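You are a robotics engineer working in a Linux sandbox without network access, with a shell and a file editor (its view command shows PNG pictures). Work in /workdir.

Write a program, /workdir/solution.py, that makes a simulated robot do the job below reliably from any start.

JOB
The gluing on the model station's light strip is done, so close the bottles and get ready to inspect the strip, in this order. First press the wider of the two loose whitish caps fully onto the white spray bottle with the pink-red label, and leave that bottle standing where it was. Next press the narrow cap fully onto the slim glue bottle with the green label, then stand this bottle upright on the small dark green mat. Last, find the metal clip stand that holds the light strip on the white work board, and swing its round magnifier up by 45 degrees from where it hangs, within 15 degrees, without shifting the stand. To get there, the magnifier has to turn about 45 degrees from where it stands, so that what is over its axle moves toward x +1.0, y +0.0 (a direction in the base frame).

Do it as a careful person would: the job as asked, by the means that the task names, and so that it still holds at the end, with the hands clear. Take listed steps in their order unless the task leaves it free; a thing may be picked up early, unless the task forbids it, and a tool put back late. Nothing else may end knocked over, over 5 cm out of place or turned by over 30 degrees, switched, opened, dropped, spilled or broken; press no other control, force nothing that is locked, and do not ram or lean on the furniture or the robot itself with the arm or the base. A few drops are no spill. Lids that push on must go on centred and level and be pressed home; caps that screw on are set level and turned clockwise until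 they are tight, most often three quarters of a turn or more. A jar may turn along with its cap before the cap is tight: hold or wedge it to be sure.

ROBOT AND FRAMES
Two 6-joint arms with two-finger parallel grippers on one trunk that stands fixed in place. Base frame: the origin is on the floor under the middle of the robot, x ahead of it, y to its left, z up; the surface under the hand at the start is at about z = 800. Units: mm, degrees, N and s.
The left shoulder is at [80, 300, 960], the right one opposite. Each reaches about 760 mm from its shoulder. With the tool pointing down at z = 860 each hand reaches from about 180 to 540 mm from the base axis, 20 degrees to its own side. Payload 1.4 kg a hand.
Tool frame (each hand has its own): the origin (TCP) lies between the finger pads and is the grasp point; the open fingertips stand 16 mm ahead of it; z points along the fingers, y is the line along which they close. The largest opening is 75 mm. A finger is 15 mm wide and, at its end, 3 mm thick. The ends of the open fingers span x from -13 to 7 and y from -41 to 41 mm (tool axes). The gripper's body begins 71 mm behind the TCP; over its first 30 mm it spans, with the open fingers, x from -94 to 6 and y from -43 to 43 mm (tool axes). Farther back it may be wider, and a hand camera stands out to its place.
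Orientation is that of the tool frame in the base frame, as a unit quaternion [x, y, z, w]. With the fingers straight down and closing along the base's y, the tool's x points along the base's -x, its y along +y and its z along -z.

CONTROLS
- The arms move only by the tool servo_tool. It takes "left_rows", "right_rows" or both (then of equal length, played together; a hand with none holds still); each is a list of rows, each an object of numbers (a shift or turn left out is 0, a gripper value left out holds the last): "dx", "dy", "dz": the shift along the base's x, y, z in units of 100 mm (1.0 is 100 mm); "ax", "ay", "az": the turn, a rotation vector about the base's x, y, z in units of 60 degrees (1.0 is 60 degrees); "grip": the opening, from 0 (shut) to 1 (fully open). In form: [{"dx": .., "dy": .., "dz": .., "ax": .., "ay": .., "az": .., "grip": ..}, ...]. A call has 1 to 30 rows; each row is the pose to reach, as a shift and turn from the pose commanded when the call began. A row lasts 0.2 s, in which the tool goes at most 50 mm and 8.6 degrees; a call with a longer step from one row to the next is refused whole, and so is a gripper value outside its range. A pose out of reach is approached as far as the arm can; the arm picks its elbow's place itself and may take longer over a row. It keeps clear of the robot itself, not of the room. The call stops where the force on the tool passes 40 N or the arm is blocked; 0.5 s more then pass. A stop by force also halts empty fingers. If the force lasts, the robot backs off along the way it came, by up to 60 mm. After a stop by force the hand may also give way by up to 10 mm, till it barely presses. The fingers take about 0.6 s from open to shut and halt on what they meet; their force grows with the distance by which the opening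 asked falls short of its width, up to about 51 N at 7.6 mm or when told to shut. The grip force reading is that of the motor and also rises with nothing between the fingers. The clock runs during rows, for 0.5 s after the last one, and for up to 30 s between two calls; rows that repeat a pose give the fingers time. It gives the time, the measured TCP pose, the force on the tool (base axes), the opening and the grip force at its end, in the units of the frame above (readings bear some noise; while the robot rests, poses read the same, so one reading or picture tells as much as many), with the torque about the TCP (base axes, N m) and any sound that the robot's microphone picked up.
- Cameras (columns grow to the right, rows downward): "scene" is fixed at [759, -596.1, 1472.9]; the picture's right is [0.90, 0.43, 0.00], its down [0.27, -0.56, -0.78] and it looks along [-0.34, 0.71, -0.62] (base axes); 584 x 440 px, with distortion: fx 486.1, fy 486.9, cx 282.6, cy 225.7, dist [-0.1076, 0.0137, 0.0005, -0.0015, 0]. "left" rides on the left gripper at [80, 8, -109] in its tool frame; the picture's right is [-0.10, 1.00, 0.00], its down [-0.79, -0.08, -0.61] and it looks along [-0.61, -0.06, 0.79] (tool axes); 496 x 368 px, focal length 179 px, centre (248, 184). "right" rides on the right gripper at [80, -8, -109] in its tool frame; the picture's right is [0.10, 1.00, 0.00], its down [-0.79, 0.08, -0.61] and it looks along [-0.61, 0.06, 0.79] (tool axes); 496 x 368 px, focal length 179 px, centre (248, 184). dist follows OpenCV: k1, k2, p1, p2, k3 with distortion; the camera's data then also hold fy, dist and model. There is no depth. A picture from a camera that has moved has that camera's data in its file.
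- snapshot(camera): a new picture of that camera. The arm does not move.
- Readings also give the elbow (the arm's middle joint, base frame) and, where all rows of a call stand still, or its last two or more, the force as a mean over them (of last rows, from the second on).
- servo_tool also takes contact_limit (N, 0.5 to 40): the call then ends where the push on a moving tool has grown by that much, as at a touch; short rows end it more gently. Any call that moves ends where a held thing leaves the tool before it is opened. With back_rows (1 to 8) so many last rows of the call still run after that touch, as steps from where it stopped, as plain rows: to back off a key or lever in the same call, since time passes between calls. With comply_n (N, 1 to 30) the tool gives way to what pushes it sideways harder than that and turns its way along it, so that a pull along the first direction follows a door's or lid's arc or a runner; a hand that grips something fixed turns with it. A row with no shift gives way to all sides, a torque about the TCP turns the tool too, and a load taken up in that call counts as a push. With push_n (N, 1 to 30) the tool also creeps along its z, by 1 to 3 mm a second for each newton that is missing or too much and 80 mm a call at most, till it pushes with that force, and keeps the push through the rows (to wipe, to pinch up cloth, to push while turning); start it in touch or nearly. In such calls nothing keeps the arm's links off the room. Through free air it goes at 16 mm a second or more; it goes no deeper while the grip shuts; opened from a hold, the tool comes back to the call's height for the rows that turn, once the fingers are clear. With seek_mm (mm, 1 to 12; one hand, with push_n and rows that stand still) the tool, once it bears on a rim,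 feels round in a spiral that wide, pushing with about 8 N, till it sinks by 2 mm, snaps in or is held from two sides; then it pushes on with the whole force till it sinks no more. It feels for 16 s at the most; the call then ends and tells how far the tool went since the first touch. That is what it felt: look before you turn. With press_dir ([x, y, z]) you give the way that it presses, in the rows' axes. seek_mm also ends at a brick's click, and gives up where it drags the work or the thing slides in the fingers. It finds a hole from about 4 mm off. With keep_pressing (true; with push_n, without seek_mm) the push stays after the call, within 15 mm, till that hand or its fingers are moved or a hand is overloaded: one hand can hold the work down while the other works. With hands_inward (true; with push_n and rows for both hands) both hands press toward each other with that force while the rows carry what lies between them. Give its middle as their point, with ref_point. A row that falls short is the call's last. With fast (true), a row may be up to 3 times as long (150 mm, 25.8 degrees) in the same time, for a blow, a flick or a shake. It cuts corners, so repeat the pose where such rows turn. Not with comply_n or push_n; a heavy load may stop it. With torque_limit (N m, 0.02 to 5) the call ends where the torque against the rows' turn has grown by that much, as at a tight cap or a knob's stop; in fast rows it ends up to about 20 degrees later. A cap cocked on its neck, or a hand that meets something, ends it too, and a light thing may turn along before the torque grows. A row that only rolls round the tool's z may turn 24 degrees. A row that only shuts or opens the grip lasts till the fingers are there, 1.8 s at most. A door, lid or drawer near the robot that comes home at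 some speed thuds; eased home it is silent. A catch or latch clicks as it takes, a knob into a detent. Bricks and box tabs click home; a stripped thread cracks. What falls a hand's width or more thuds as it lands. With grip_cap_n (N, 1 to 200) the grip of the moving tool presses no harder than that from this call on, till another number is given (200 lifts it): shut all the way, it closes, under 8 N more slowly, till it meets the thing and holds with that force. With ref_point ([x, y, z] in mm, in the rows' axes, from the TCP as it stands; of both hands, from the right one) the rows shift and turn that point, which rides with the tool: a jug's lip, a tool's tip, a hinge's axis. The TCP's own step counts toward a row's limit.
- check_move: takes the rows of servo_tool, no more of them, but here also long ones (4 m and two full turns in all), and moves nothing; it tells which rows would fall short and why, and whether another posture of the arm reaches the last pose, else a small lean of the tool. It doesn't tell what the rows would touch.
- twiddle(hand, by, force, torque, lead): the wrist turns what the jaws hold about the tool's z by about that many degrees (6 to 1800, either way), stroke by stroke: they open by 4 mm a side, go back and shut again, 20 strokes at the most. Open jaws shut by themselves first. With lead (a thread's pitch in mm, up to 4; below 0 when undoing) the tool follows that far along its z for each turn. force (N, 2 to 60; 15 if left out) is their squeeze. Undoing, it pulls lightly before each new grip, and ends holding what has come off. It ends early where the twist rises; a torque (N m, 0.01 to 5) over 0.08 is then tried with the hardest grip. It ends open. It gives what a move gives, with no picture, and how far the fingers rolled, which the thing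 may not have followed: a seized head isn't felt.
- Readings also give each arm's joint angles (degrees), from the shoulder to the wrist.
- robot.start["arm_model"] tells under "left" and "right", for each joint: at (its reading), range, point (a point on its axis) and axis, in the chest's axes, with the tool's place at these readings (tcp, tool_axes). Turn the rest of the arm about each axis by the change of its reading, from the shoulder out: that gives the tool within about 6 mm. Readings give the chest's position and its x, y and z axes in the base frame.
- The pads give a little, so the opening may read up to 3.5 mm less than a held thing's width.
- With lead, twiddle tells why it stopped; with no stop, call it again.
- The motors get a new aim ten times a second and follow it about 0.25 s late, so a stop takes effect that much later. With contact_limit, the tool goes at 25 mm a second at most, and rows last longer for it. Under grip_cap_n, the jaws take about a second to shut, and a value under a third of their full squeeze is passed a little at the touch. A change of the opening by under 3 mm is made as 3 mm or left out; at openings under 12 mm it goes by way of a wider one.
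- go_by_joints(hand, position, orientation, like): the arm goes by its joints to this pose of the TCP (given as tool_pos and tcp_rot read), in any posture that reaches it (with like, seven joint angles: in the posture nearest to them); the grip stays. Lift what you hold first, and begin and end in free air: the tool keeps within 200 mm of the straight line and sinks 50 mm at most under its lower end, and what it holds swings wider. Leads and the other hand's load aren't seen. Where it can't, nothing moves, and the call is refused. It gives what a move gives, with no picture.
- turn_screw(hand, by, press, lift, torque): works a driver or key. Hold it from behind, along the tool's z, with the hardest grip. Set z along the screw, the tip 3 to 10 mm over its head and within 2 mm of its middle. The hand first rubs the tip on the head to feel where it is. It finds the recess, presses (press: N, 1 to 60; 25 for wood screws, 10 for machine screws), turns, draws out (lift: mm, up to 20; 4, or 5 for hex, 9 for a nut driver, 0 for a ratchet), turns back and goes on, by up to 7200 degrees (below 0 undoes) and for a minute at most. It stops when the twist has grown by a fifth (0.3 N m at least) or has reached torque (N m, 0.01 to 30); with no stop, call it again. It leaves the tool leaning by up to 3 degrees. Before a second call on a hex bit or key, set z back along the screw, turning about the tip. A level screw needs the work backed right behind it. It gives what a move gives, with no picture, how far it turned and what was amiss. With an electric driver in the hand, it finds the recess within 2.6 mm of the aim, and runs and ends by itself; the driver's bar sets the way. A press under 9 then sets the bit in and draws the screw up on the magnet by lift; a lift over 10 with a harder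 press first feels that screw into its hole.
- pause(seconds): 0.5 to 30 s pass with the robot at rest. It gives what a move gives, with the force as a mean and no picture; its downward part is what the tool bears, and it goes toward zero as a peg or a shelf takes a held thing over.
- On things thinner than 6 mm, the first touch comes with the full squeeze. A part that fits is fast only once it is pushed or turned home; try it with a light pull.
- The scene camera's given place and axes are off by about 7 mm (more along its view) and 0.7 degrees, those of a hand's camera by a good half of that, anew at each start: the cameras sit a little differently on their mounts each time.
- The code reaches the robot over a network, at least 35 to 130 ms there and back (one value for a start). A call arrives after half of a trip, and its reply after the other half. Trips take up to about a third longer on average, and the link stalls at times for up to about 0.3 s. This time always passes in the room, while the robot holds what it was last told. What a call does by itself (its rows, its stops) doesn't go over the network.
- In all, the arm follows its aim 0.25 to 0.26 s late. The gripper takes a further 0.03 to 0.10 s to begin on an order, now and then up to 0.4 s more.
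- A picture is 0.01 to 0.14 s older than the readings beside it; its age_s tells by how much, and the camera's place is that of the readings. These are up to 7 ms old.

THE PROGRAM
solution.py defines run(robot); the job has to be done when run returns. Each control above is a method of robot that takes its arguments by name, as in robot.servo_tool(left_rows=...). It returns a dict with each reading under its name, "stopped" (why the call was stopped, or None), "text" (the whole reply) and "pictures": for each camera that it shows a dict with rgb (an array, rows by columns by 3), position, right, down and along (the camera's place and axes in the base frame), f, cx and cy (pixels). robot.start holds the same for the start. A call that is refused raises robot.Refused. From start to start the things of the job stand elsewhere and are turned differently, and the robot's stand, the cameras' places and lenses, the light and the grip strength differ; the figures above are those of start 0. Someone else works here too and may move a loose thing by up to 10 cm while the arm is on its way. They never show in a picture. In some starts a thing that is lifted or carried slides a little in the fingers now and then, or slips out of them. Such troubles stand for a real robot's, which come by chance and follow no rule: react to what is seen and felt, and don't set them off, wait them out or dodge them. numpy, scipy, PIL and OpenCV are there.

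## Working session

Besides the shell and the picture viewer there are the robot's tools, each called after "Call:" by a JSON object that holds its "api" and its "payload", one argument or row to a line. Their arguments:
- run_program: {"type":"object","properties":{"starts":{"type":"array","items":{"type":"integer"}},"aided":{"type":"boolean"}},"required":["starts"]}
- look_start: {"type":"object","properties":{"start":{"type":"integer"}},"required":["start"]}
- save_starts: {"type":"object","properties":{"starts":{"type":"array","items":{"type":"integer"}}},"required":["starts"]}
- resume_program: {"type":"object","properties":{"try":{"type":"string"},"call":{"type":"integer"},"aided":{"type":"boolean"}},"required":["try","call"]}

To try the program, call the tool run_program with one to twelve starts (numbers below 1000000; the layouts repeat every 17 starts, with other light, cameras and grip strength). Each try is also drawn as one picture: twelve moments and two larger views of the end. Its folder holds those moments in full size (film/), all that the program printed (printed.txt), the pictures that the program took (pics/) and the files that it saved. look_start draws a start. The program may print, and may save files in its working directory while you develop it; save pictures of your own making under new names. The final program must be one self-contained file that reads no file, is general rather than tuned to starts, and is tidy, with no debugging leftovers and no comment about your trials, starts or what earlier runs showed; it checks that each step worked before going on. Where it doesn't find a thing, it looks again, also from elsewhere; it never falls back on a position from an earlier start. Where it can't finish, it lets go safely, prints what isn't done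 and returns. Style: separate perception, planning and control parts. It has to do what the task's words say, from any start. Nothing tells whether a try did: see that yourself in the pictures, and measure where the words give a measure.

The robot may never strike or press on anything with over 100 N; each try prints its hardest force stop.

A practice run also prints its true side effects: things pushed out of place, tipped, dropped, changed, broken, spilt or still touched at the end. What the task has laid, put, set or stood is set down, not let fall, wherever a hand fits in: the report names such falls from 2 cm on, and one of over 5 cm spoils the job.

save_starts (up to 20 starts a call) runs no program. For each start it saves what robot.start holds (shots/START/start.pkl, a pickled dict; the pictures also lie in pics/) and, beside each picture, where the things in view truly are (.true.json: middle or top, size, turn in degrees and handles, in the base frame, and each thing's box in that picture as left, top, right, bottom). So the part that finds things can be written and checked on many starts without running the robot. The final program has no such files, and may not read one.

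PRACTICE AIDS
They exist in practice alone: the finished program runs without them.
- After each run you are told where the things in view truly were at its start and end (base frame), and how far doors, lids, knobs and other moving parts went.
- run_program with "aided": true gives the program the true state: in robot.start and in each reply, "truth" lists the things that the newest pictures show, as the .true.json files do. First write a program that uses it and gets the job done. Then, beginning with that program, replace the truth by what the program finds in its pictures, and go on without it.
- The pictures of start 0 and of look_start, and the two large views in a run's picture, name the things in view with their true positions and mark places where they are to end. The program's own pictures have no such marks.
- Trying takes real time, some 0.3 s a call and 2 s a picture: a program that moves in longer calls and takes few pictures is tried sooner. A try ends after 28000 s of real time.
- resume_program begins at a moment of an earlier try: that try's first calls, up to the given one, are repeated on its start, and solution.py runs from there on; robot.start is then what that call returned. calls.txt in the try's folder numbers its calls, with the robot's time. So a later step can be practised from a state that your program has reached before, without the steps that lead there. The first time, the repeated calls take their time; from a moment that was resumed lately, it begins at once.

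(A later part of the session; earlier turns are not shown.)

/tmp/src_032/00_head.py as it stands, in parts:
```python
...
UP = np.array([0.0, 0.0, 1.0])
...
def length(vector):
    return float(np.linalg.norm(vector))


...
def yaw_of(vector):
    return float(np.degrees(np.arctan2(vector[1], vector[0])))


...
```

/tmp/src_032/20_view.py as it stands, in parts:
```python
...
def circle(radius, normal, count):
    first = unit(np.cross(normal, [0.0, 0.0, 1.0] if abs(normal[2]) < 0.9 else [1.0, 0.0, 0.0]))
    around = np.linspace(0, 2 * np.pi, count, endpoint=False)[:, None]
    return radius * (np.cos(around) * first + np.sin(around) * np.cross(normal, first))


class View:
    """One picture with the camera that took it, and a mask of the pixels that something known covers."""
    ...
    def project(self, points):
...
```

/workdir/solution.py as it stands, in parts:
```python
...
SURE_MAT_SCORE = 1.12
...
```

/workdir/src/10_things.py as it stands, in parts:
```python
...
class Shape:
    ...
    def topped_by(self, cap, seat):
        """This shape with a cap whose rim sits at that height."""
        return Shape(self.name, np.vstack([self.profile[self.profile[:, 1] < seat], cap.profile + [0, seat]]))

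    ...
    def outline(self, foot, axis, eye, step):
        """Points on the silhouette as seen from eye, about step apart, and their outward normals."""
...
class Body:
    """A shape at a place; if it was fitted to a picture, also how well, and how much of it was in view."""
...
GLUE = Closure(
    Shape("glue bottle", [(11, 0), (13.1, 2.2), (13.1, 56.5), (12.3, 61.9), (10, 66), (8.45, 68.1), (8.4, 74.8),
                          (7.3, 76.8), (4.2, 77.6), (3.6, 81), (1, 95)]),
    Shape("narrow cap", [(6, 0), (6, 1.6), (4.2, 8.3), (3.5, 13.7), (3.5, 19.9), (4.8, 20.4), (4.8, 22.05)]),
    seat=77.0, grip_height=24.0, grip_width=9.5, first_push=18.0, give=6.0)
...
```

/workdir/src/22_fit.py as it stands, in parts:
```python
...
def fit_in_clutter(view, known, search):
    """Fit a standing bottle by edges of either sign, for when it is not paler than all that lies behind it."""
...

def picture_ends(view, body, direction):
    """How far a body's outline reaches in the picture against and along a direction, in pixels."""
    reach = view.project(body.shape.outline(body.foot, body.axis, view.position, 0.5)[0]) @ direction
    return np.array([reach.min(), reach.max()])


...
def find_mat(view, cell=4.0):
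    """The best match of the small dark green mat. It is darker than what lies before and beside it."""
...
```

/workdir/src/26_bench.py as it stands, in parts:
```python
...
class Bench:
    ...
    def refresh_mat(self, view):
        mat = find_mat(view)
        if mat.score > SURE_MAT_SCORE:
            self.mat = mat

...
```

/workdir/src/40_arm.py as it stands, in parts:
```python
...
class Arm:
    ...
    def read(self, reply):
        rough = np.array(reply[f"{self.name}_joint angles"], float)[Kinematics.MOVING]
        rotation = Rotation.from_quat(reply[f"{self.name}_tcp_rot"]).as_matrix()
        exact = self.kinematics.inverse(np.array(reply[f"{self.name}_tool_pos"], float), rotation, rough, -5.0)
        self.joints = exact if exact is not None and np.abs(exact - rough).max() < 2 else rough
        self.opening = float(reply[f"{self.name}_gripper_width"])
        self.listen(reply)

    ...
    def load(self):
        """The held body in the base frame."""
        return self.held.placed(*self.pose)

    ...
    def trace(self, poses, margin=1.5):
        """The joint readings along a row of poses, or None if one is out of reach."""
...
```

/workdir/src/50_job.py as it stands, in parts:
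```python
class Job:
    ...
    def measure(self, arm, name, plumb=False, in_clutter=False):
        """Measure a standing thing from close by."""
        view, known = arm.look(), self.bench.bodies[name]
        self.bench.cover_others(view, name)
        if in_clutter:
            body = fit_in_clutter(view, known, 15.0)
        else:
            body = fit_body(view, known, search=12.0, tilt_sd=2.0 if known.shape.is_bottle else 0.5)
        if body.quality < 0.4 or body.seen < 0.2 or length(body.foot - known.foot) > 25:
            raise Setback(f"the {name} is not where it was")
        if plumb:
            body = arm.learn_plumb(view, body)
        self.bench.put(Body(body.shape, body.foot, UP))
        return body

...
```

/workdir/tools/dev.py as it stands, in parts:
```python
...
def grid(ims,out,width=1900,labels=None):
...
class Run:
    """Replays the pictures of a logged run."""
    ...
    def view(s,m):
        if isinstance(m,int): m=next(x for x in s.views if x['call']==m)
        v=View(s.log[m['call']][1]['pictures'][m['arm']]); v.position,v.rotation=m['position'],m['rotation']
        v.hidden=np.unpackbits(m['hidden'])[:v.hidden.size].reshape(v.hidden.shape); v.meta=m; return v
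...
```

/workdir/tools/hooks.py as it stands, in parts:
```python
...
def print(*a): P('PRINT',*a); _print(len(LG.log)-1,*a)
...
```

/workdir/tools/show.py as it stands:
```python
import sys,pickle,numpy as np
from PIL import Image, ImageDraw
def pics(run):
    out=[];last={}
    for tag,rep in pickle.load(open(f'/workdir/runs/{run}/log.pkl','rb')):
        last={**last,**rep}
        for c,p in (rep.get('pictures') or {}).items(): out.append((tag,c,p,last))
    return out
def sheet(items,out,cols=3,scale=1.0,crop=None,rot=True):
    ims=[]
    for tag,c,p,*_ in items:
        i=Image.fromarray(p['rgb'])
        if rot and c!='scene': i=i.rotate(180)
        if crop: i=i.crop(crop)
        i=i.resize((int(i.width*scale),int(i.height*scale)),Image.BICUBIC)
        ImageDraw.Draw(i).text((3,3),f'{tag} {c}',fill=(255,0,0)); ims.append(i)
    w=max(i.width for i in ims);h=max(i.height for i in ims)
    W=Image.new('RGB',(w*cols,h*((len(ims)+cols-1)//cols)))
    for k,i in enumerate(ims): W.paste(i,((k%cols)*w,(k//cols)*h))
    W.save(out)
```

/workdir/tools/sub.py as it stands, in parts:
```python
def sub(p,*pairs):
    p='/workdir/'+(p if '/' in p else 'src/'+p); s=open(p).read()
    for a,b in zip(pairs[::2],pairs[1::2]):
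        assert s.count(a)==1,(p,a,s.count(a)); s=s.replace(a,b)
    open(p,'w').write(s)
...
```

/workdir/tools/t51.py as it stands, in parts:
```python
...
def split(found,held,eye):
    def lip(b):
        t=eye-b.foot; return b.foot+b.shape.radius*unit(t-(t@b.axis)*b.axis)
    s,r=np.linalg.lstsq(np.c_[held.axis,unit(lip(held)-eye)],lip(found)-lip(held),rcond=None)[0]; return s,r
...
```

View /workdir/runs/036_start216/film.png

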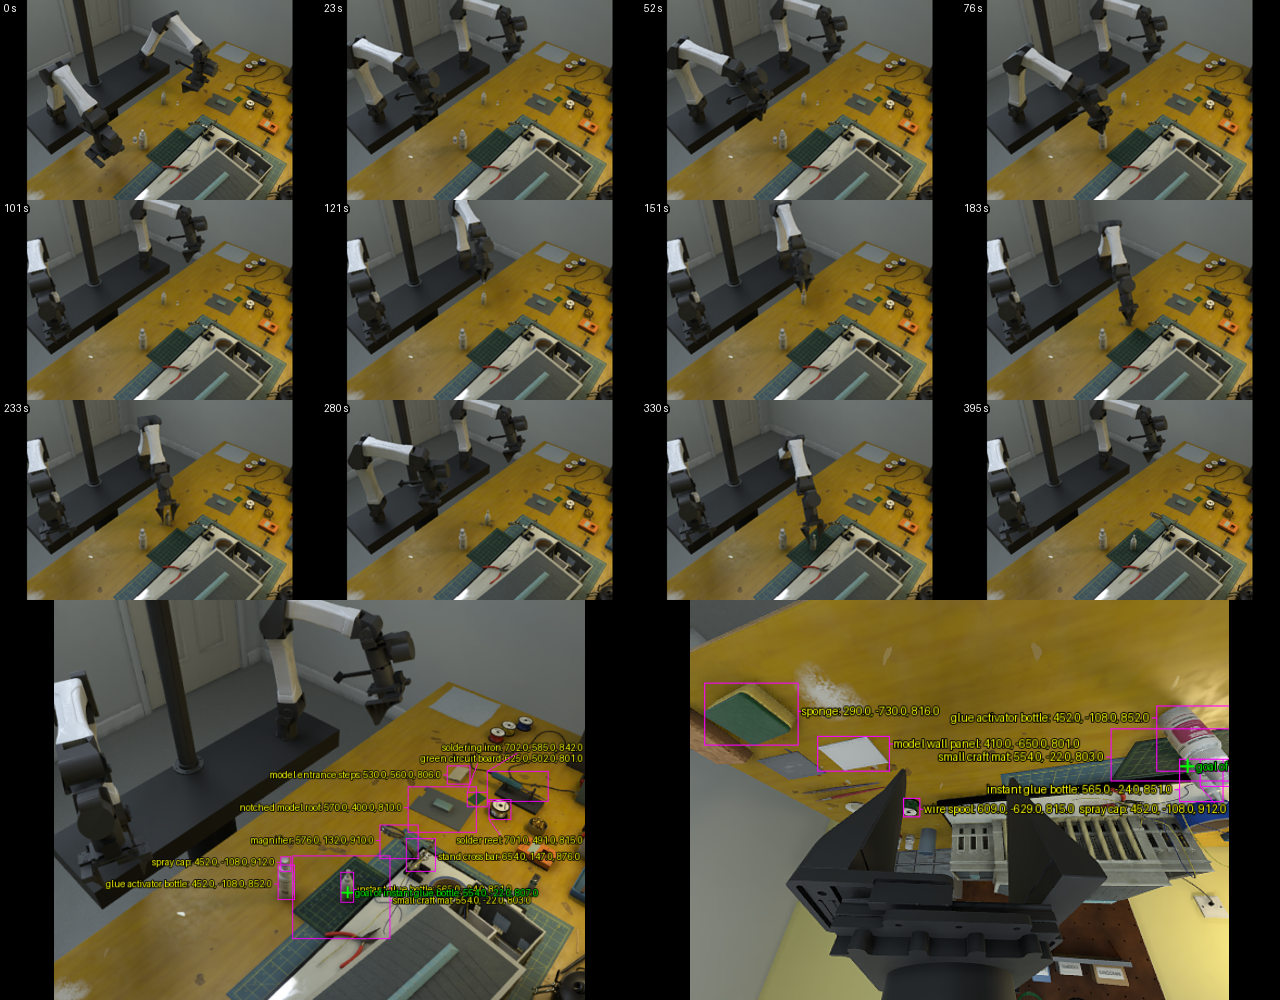

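```bash
cd /workdir; cat > /tmp/t.py <<'EOF'
exec(open('tools/dev.py').read())
R=Run('036_start216'); ims=[]
for c in (114,116,144,146,148,150):
    v=R.view(c); k=v.meta['bodies']['glue bottle']; sh=GLUE.bottle.topped_by(GLUE.cap,GLUE.seat)
    known=Body(sh,k['foot'],UP); b=fit_in_clutter(v,known,15.0)
    im=np.clip(v.colour*1.15,0,255).astype(np.uint8); S=3; im=cv2.resize(im,None,fx=S,fy=S,interpolation=cv2.INTER_CUBIC)
    for bb,col in ((known,(0,255,255)),(b,(255,0,0))):
        p=v.project(sh.outline(bb.foot,UP,v.position,2.)[0])
        for q in p: cv2.circle(im,tuple(((q+.5)*S).astype(int).tolist()),1,col,-1)
    c0=(v.project(known.middle)*S).astype(int); ims.append(np.ascontiguousarray(im[max(c0[1]-330,0):c0[1]+260,c0[0]-150:c0[0]+150][::-1,::-1]))
    print(c,known.foot,b.foot,b.quality)
grid(ims,'/tmp/v.png',1900,[114,116,144,146,148,150])
EOF
python /tmp/t.py
```

```text
114 [320.02 175.52 794.78] [319.39 175.08 804.27] 0.7234110394713062
116 [319.39 175.08 804.27] [320.22 176.27 794.7 ] 0.6253203974133451
144 [431.69  70.89 795.99] [434.75  67.06 796.31] 0.6513813094990429
146 [434.75  67.06 796.31] [448.47  58.02 796.36] 0.6156193729885125
148 [448.47  58.02 796.36] [434.75  67.03 796.77] 0.7141927124860098
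150 [434.75  67.03 796.77] [449.34  58.68 798.4 ] 0.6266329068847802
```

View /tmp/v.png

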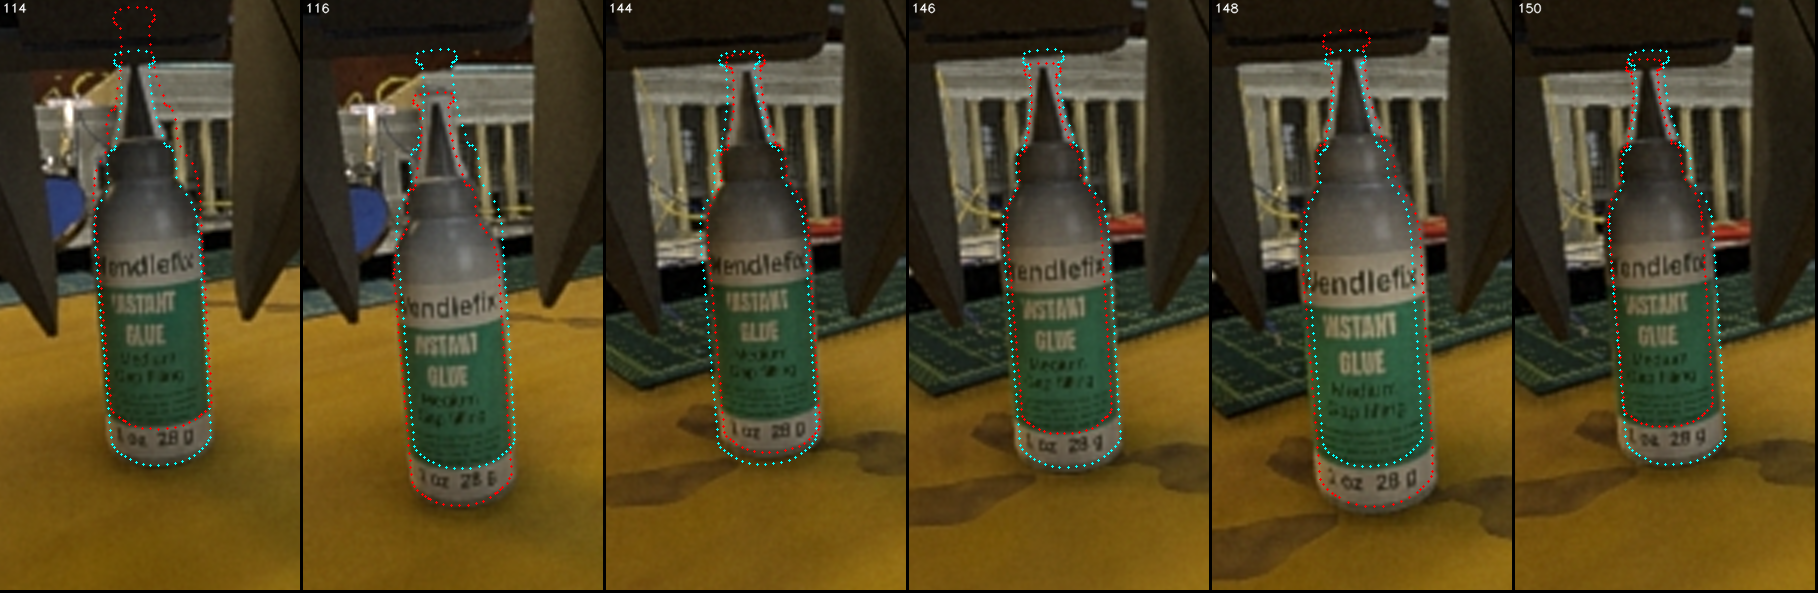

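```bash
cd /workdir; python - <<'EOF'
import glob,re,numpy as np
np.set_printoptions(precision=1,suppress=True)
by={}
for f in sorted(glob.glob('runs/0[23]*/trace.txt')):
    if f<'runs/029': continue
    last=-9;k=0
    for l in open(f):
        m=re.match(r'(\d+)\s+clutter glue bottle \[(.*?)\] moved \[(.*?)\] q (\S+)',l)
        if m:
            c=int(m.group(1)); k=k+1 if c-last<=2 else 0; last=c
            d=np.array(m.group(3).split(),float); by.setdefault(min(k,2),[]).append(np.linalg.norm(d))
            if k and np.linalg.norm(d)>6: print(f[5:18],c,k,d,m.group(4))
for k,v in by.items(): print(k,len(v),np.percentile(v,[50,75,90,97,100]))
EOF
grep -n "clutter\|fit glue\|go right\|plumb\| mat\|slide" runs/036_start215/trace.txt | awk -F: '$1>150 && $1<190' | cut -c1-160
```

```text
029_start114/ 122 1 [ 3.4 -4.1  8.7] 0.69
029_start114/ 124 2 [-0.6  1.9 -8.8] 0.63
029_start116/ 130 1 [ 2.6  5.  -2.6] 0.65
032_start49/t 126 1 [9.3 9.8 2.5] 0.73
032_start49/t 128 2 [-9.4 -9.6 -2. ] 0.78
036_start216/ 114 2 [-0.6 -0.4  9.5] 0.72
036_start216/ 116 3 [ 0.8  1.2 -9.6] 0.63
036_start216/ 146 2 [13.7 -9.   0.1] 0.62
036_start216/ 148 3 [-13.7   9.    0.4] 0.71
036_start216/ 150 4 [14.6 -8.4  1.6] 0.63
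036_start216/ 152 5 [-15.6   9.7  -2. ] 0.66
036_start216/ 154 6 [15.9 -9.8  1.3] 0.65
036_start216/ 176 1 [ 1.3 -6.5 -0.6] 0.72
0 36 [ 8.  10.6 12.  14.4 14.5]
1 32 [ 2.8  5.   6.1 10.4 13.7]
2 23 [ 3.3 11.6 16.8 18.6 18.7]
151:104    slide left miss [-0.9  0.1 -2.1]
152:105    fit glue bottle [424.4  96.  799. ] err [nan nan nan] moved [-0.4 -0.  -0.4] tilt 0.7 q 0.84 seen 1.00 d 171 close/measure/look
155:107 go right [619.2 -91.5 965. ] yaw 20 pitch 40 miss [ 1.4 -0.3  2. ] rows 18 t 165.70
156:108 mat (1.12, array([638., -66., 804.]), array([nan, nan, nan]), 3.0000000000000004)
157:109 go right [390.5  59.2 965. ] yaw 47 pitch 30 miss [ 0.2  0.6 -3.1] rows 12 t 169.30
158:110    fit glue bottle [406.2  94.1 807.3] err [nan nan nan] moved [-3.3 -5.9  7.3] tilt 0.9 q 0.66 seen 1.00 d 204 stand_on_mat/carry/look_over/look
159:110    plumb right glue bottle tilt [-0.4 -0.8] off [ 4.6 -2.4  1.8]
160:112 go right [403.6  90.6 885.2] yaw 49 pitch 50 miss [-1.6 -1.3 -0.5] rows 8 t 172.80
161:113    clutter glue bottle [412.1 101.9 801.6] moved [ 5.9  8.3 -5.6] q 0.52 seen 1.00
162:114    slide right miss [1.5 1.2 3.3]
163:115    clutter glue bottle [412.6 101.6 802.2] moved [ 0.4 -0.3  0.6] q 0.73 seen 0.86
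165:117    slide right miss [-0.4 -1.3 -6.1] glue bottle [411.3 100.  816.1] w 25.90 (None, None)
166:120 go right [664.6 -74.5 876. ] yaw 20 pitch 50 miss [-0.4 -1.9 -1.5] rows 3 t 188.10
167:122    slide right miss [-0.3 -0.6  0.7] glue bottle [664.9 -76.6 822.3] w 25.90 (None, None)
168:123    slide right miss [-1.6  1.2 -0.4] glue bottle [663.4 -74.9 818.1] w 25.90 (None, None)
169:124    slide right miss [-0.6 -1.1 -1.8] glue bottle [664.5 -77.2 813.7] w 25.90 (None, None)
170:125    slide right miss [-2.3  1.3 -2.3] glue bottle [662.5 -74.9 810.2] w 25.90 (None, None)
171:126    slide right miss [-1.2 -0.6 -0.4] glue bottle [663.7 -76.8 809.2] w 25.90 (None, None)
172:127    slide right miss [-1.7 -0.8 -0.9] glue bottle [663.4 -77.  805.6] w 25.90 (None, None)
173:128    slide right miss [-1.1 -0.7  0.8] glue bottle [664.  -76.8 804.3] w 25.90 (None, None)
174:129    slide right miss [-0.2 -0.8  3.7] glue bottle [665.3 -76.7 804.2] w 25.90 (None, None)
175:130    slide right miss [1.3 2.4 6.4] glue bottle [667.2 -73.3 804. ] w 25.90 (None, None)
176:131    slide right miss [2.9 0.5 9.2] glue bottle [669.2 -75.1 803.8] w 25.90 (None, None)
177:132    slide right miss [0.3 0.1 2.2] glue bottle [669.6 -75.  804.5] w 25.90 (None, None)
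178:134    slide right miss [ 0.2 -0.3 -5.3]
179:135 go right [622.7 -92.3 965. ] yaw 20 pitch 40 miss [ 0.3 -0.7 -1.5] rows 6 t 205.00
180:136    fit glue bottle [666.6 -78.5 813. ] err [nan nan nan] moved [-5.6 -4.8 13. ] tilt 8.8 q 0.45 seen 1.00 d 190 stand_on_mat/stands_on_mat/look_over/loo
181:136    clutter glue bottle [669.  -76.7 807.3] moved [ 2.4  1.8 -5.7] q 0.62 seen 1.00
182:137 mat (1.15, array([643.3, -66.7, 804. ]), array([nan, nan, nan]), 6.000000000000001)
183:138 go right [ 310. -400. 1000.] yaw -20 pitch 20 miss [0.8 0.2 0.4] rows 18 t 210.00
188:144    slide left miss [-0.5  0.1  1.6]
```

```bash
cd /workdir; cat > /tmp/t.py <<'EOF'
exec(open('tools/dev.py').read())
sh=GLUE.bottle.topped_by(GLUE.cap,GLUE.seat)
for d in sorted(glob.glob('runs/03[026]*'))+sorted(glob.glob('runs/029*')):
    R=Run(os.path.basename(d)); prev=None
    for m in R.views:
        if m['tag'].endswith('carry/pick/straddle/measure/look'):
            v=R.view(m); k=m['bodies']['glue bottle']; first=prev is None or m['call']-prev[0]>2
            known=Body(sh,k['foot'] if first else prev[1],UP)
            n,f=fit_in_clutter(v,known,3.0),fit_in_clutter(v,known,15.0); b=f if f.quality>n.quality+0.08 else n
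            prev=(m['call'],b.foot)
            if length(n.foot-f.foot)>4: print(R.name,m['call'],'first' if first else '     ','near',n.foot-known.foot,'%.2f'%n.quality,'far',f.foot-known.foot,'%.2f'%f.quality,'->','far' if b is f else 'near')
EOF
python /tmp/t.py & cat > /tmp/t2.py <<'EOF'
exec(open('tools/dev.py').read())
D,MT=pickle.load(open('/tmp/matset.pkl','rb'))
out=[]
for s,k,d in D:
    if k!='close': continue
    v=View.__new__(View); v.__dict__.update(d); m=find_mat(v)
    if m.score<1.15: out.append('%d %.2f %s %.0f'%(s,m.score,(m.middle-MT[s%17])[:2],yaw_of(m.across)))
open('/tmp/b.txt','w').write('\n'.join(out))
EOF
python /tmp/t2.py; wait; cat /tmp/b.txt
```

```text
032_start116 110       near [ 0.31 -0.24  0.03] 0.62 far [ 8.53 10.39 -7.55] 0.61 -> near
032_start123 117 first near [1.88 1.09 3.4 ] 0.37 far [-2.26 -0.22 14.34] 0.58 -> far
032_start38 112 first near [3.37 3.89 5.17] 0.44 far [-0.05  1.92  9.38] 0.55 -> far
032_start49 126       near [-2.34 -1.44  0.33] 0.71 far [7.1  8.66 2.7 ] 0.71 -> near
036_start208 119 first near [0.28 2.73 1.74] 0.38 far [-2.6  -0.31 11.7 ] 0.58 -> far
036_start216 146       near [-1.13  1.45  0.34] 0.63 far [ 0.18 -0.87  9.09] 0.66 -> near
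036_start216 150       near [0.71 0.82 0.82] 0.62 far [16.03 -9.45  0.85] 0.64 -> near
036_start216 152       near [-0.73 -0.56 -1.52] 0.65 far [-4.35  2.9  10.52] 0.72 -> near
029_start101 120 first near [ 0.48 -8.59  6.48] 0.28 far [ 4.37 -9.66  4.65] 0.62 -> far
029_start116 132       near [-1.73  1.4   0.03] 0.59 far [ 6.56 12.23 -7.41] 0.59 -> near
49 1.13 [-6.67 -9.33] 0
123 1.06 [10. -8.] -3
117 1.15 [ -1.33 -10.67] 0
47 1.00 [-12.67 -12.67] 3
24 1.03 [ 6. 12.] 0
24 0.69 [-11. -18.] 0
103 0.95 [-9. 10.] -3
109 1.03 [ -4. -12.] 3
106 1.00 [ 8. -6.] -3
102 0.81 [12. -4.] -6
100 1.09 [ -2. -16.] 0
32 1.13 [ -4. -10.] -3
32 1.12 [ -2.67 -10.67] 0
46 1.00 [ 10.67 -12.67] 0
27 1.02 [-13.33  -2.67] 0
```

```bash
cd /workdir; cat > /tmp/e.py <<'EOF'
import sys; sys.path.insert(0,'tools')
from sub import *
sub('22_fit.py',
'''def picture_ends(view''','''def track_in_clutter(view, known):
    """The same, keeping to the known place unless another fits clearly better: a label's edge can pass for the foot."""
    near, far = (fit_in_clutter(view, known, search) for search in (3.0, 15.0))
    return far if far.quality > near.quality + 0.08 else near


def picture_ends(view''',
'''"""The same, keeping to the known place unless another fits clearly better: a label's edge can pass for the foot."""''',
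'''"""Such a fit that keeps to the known place unless another is clearly better; a label can pass for the foot."""''')
sub('50_job.py','''            body = fit_in_clutter(view, known, 15.0)
''','''            body = track_in_clutter(view, known)
''')
sub('26_bench.py','''        mat = find_mat(view)
        if mat.score > SURE_MAT_SCORE:
''','''        """Measure the mat anew; a weaker match will do if it lies about where the mat is known to be."""
        mat = find_mat(view)
        expected = length(mat.middle - self.mat.middle) < 50 and abs(mat.along @ self.mat.along) > 0.98
        if mat.score > SURE_MAT_SCORE - 0.25 * expected:
''')
EOF
python /tmp/e.py; bash tools/build.sh final; python tools/unused.py; awk 'length>120{print FILENAME": "FNR": "length}' solution.py; grep -n "DEV\|open(\|pickle\|truth" solution.py; cp solution.py /tmp/final_037.py; cp -r src /tmp/src_037
```

```text
1781 solution.py
unused def run
```

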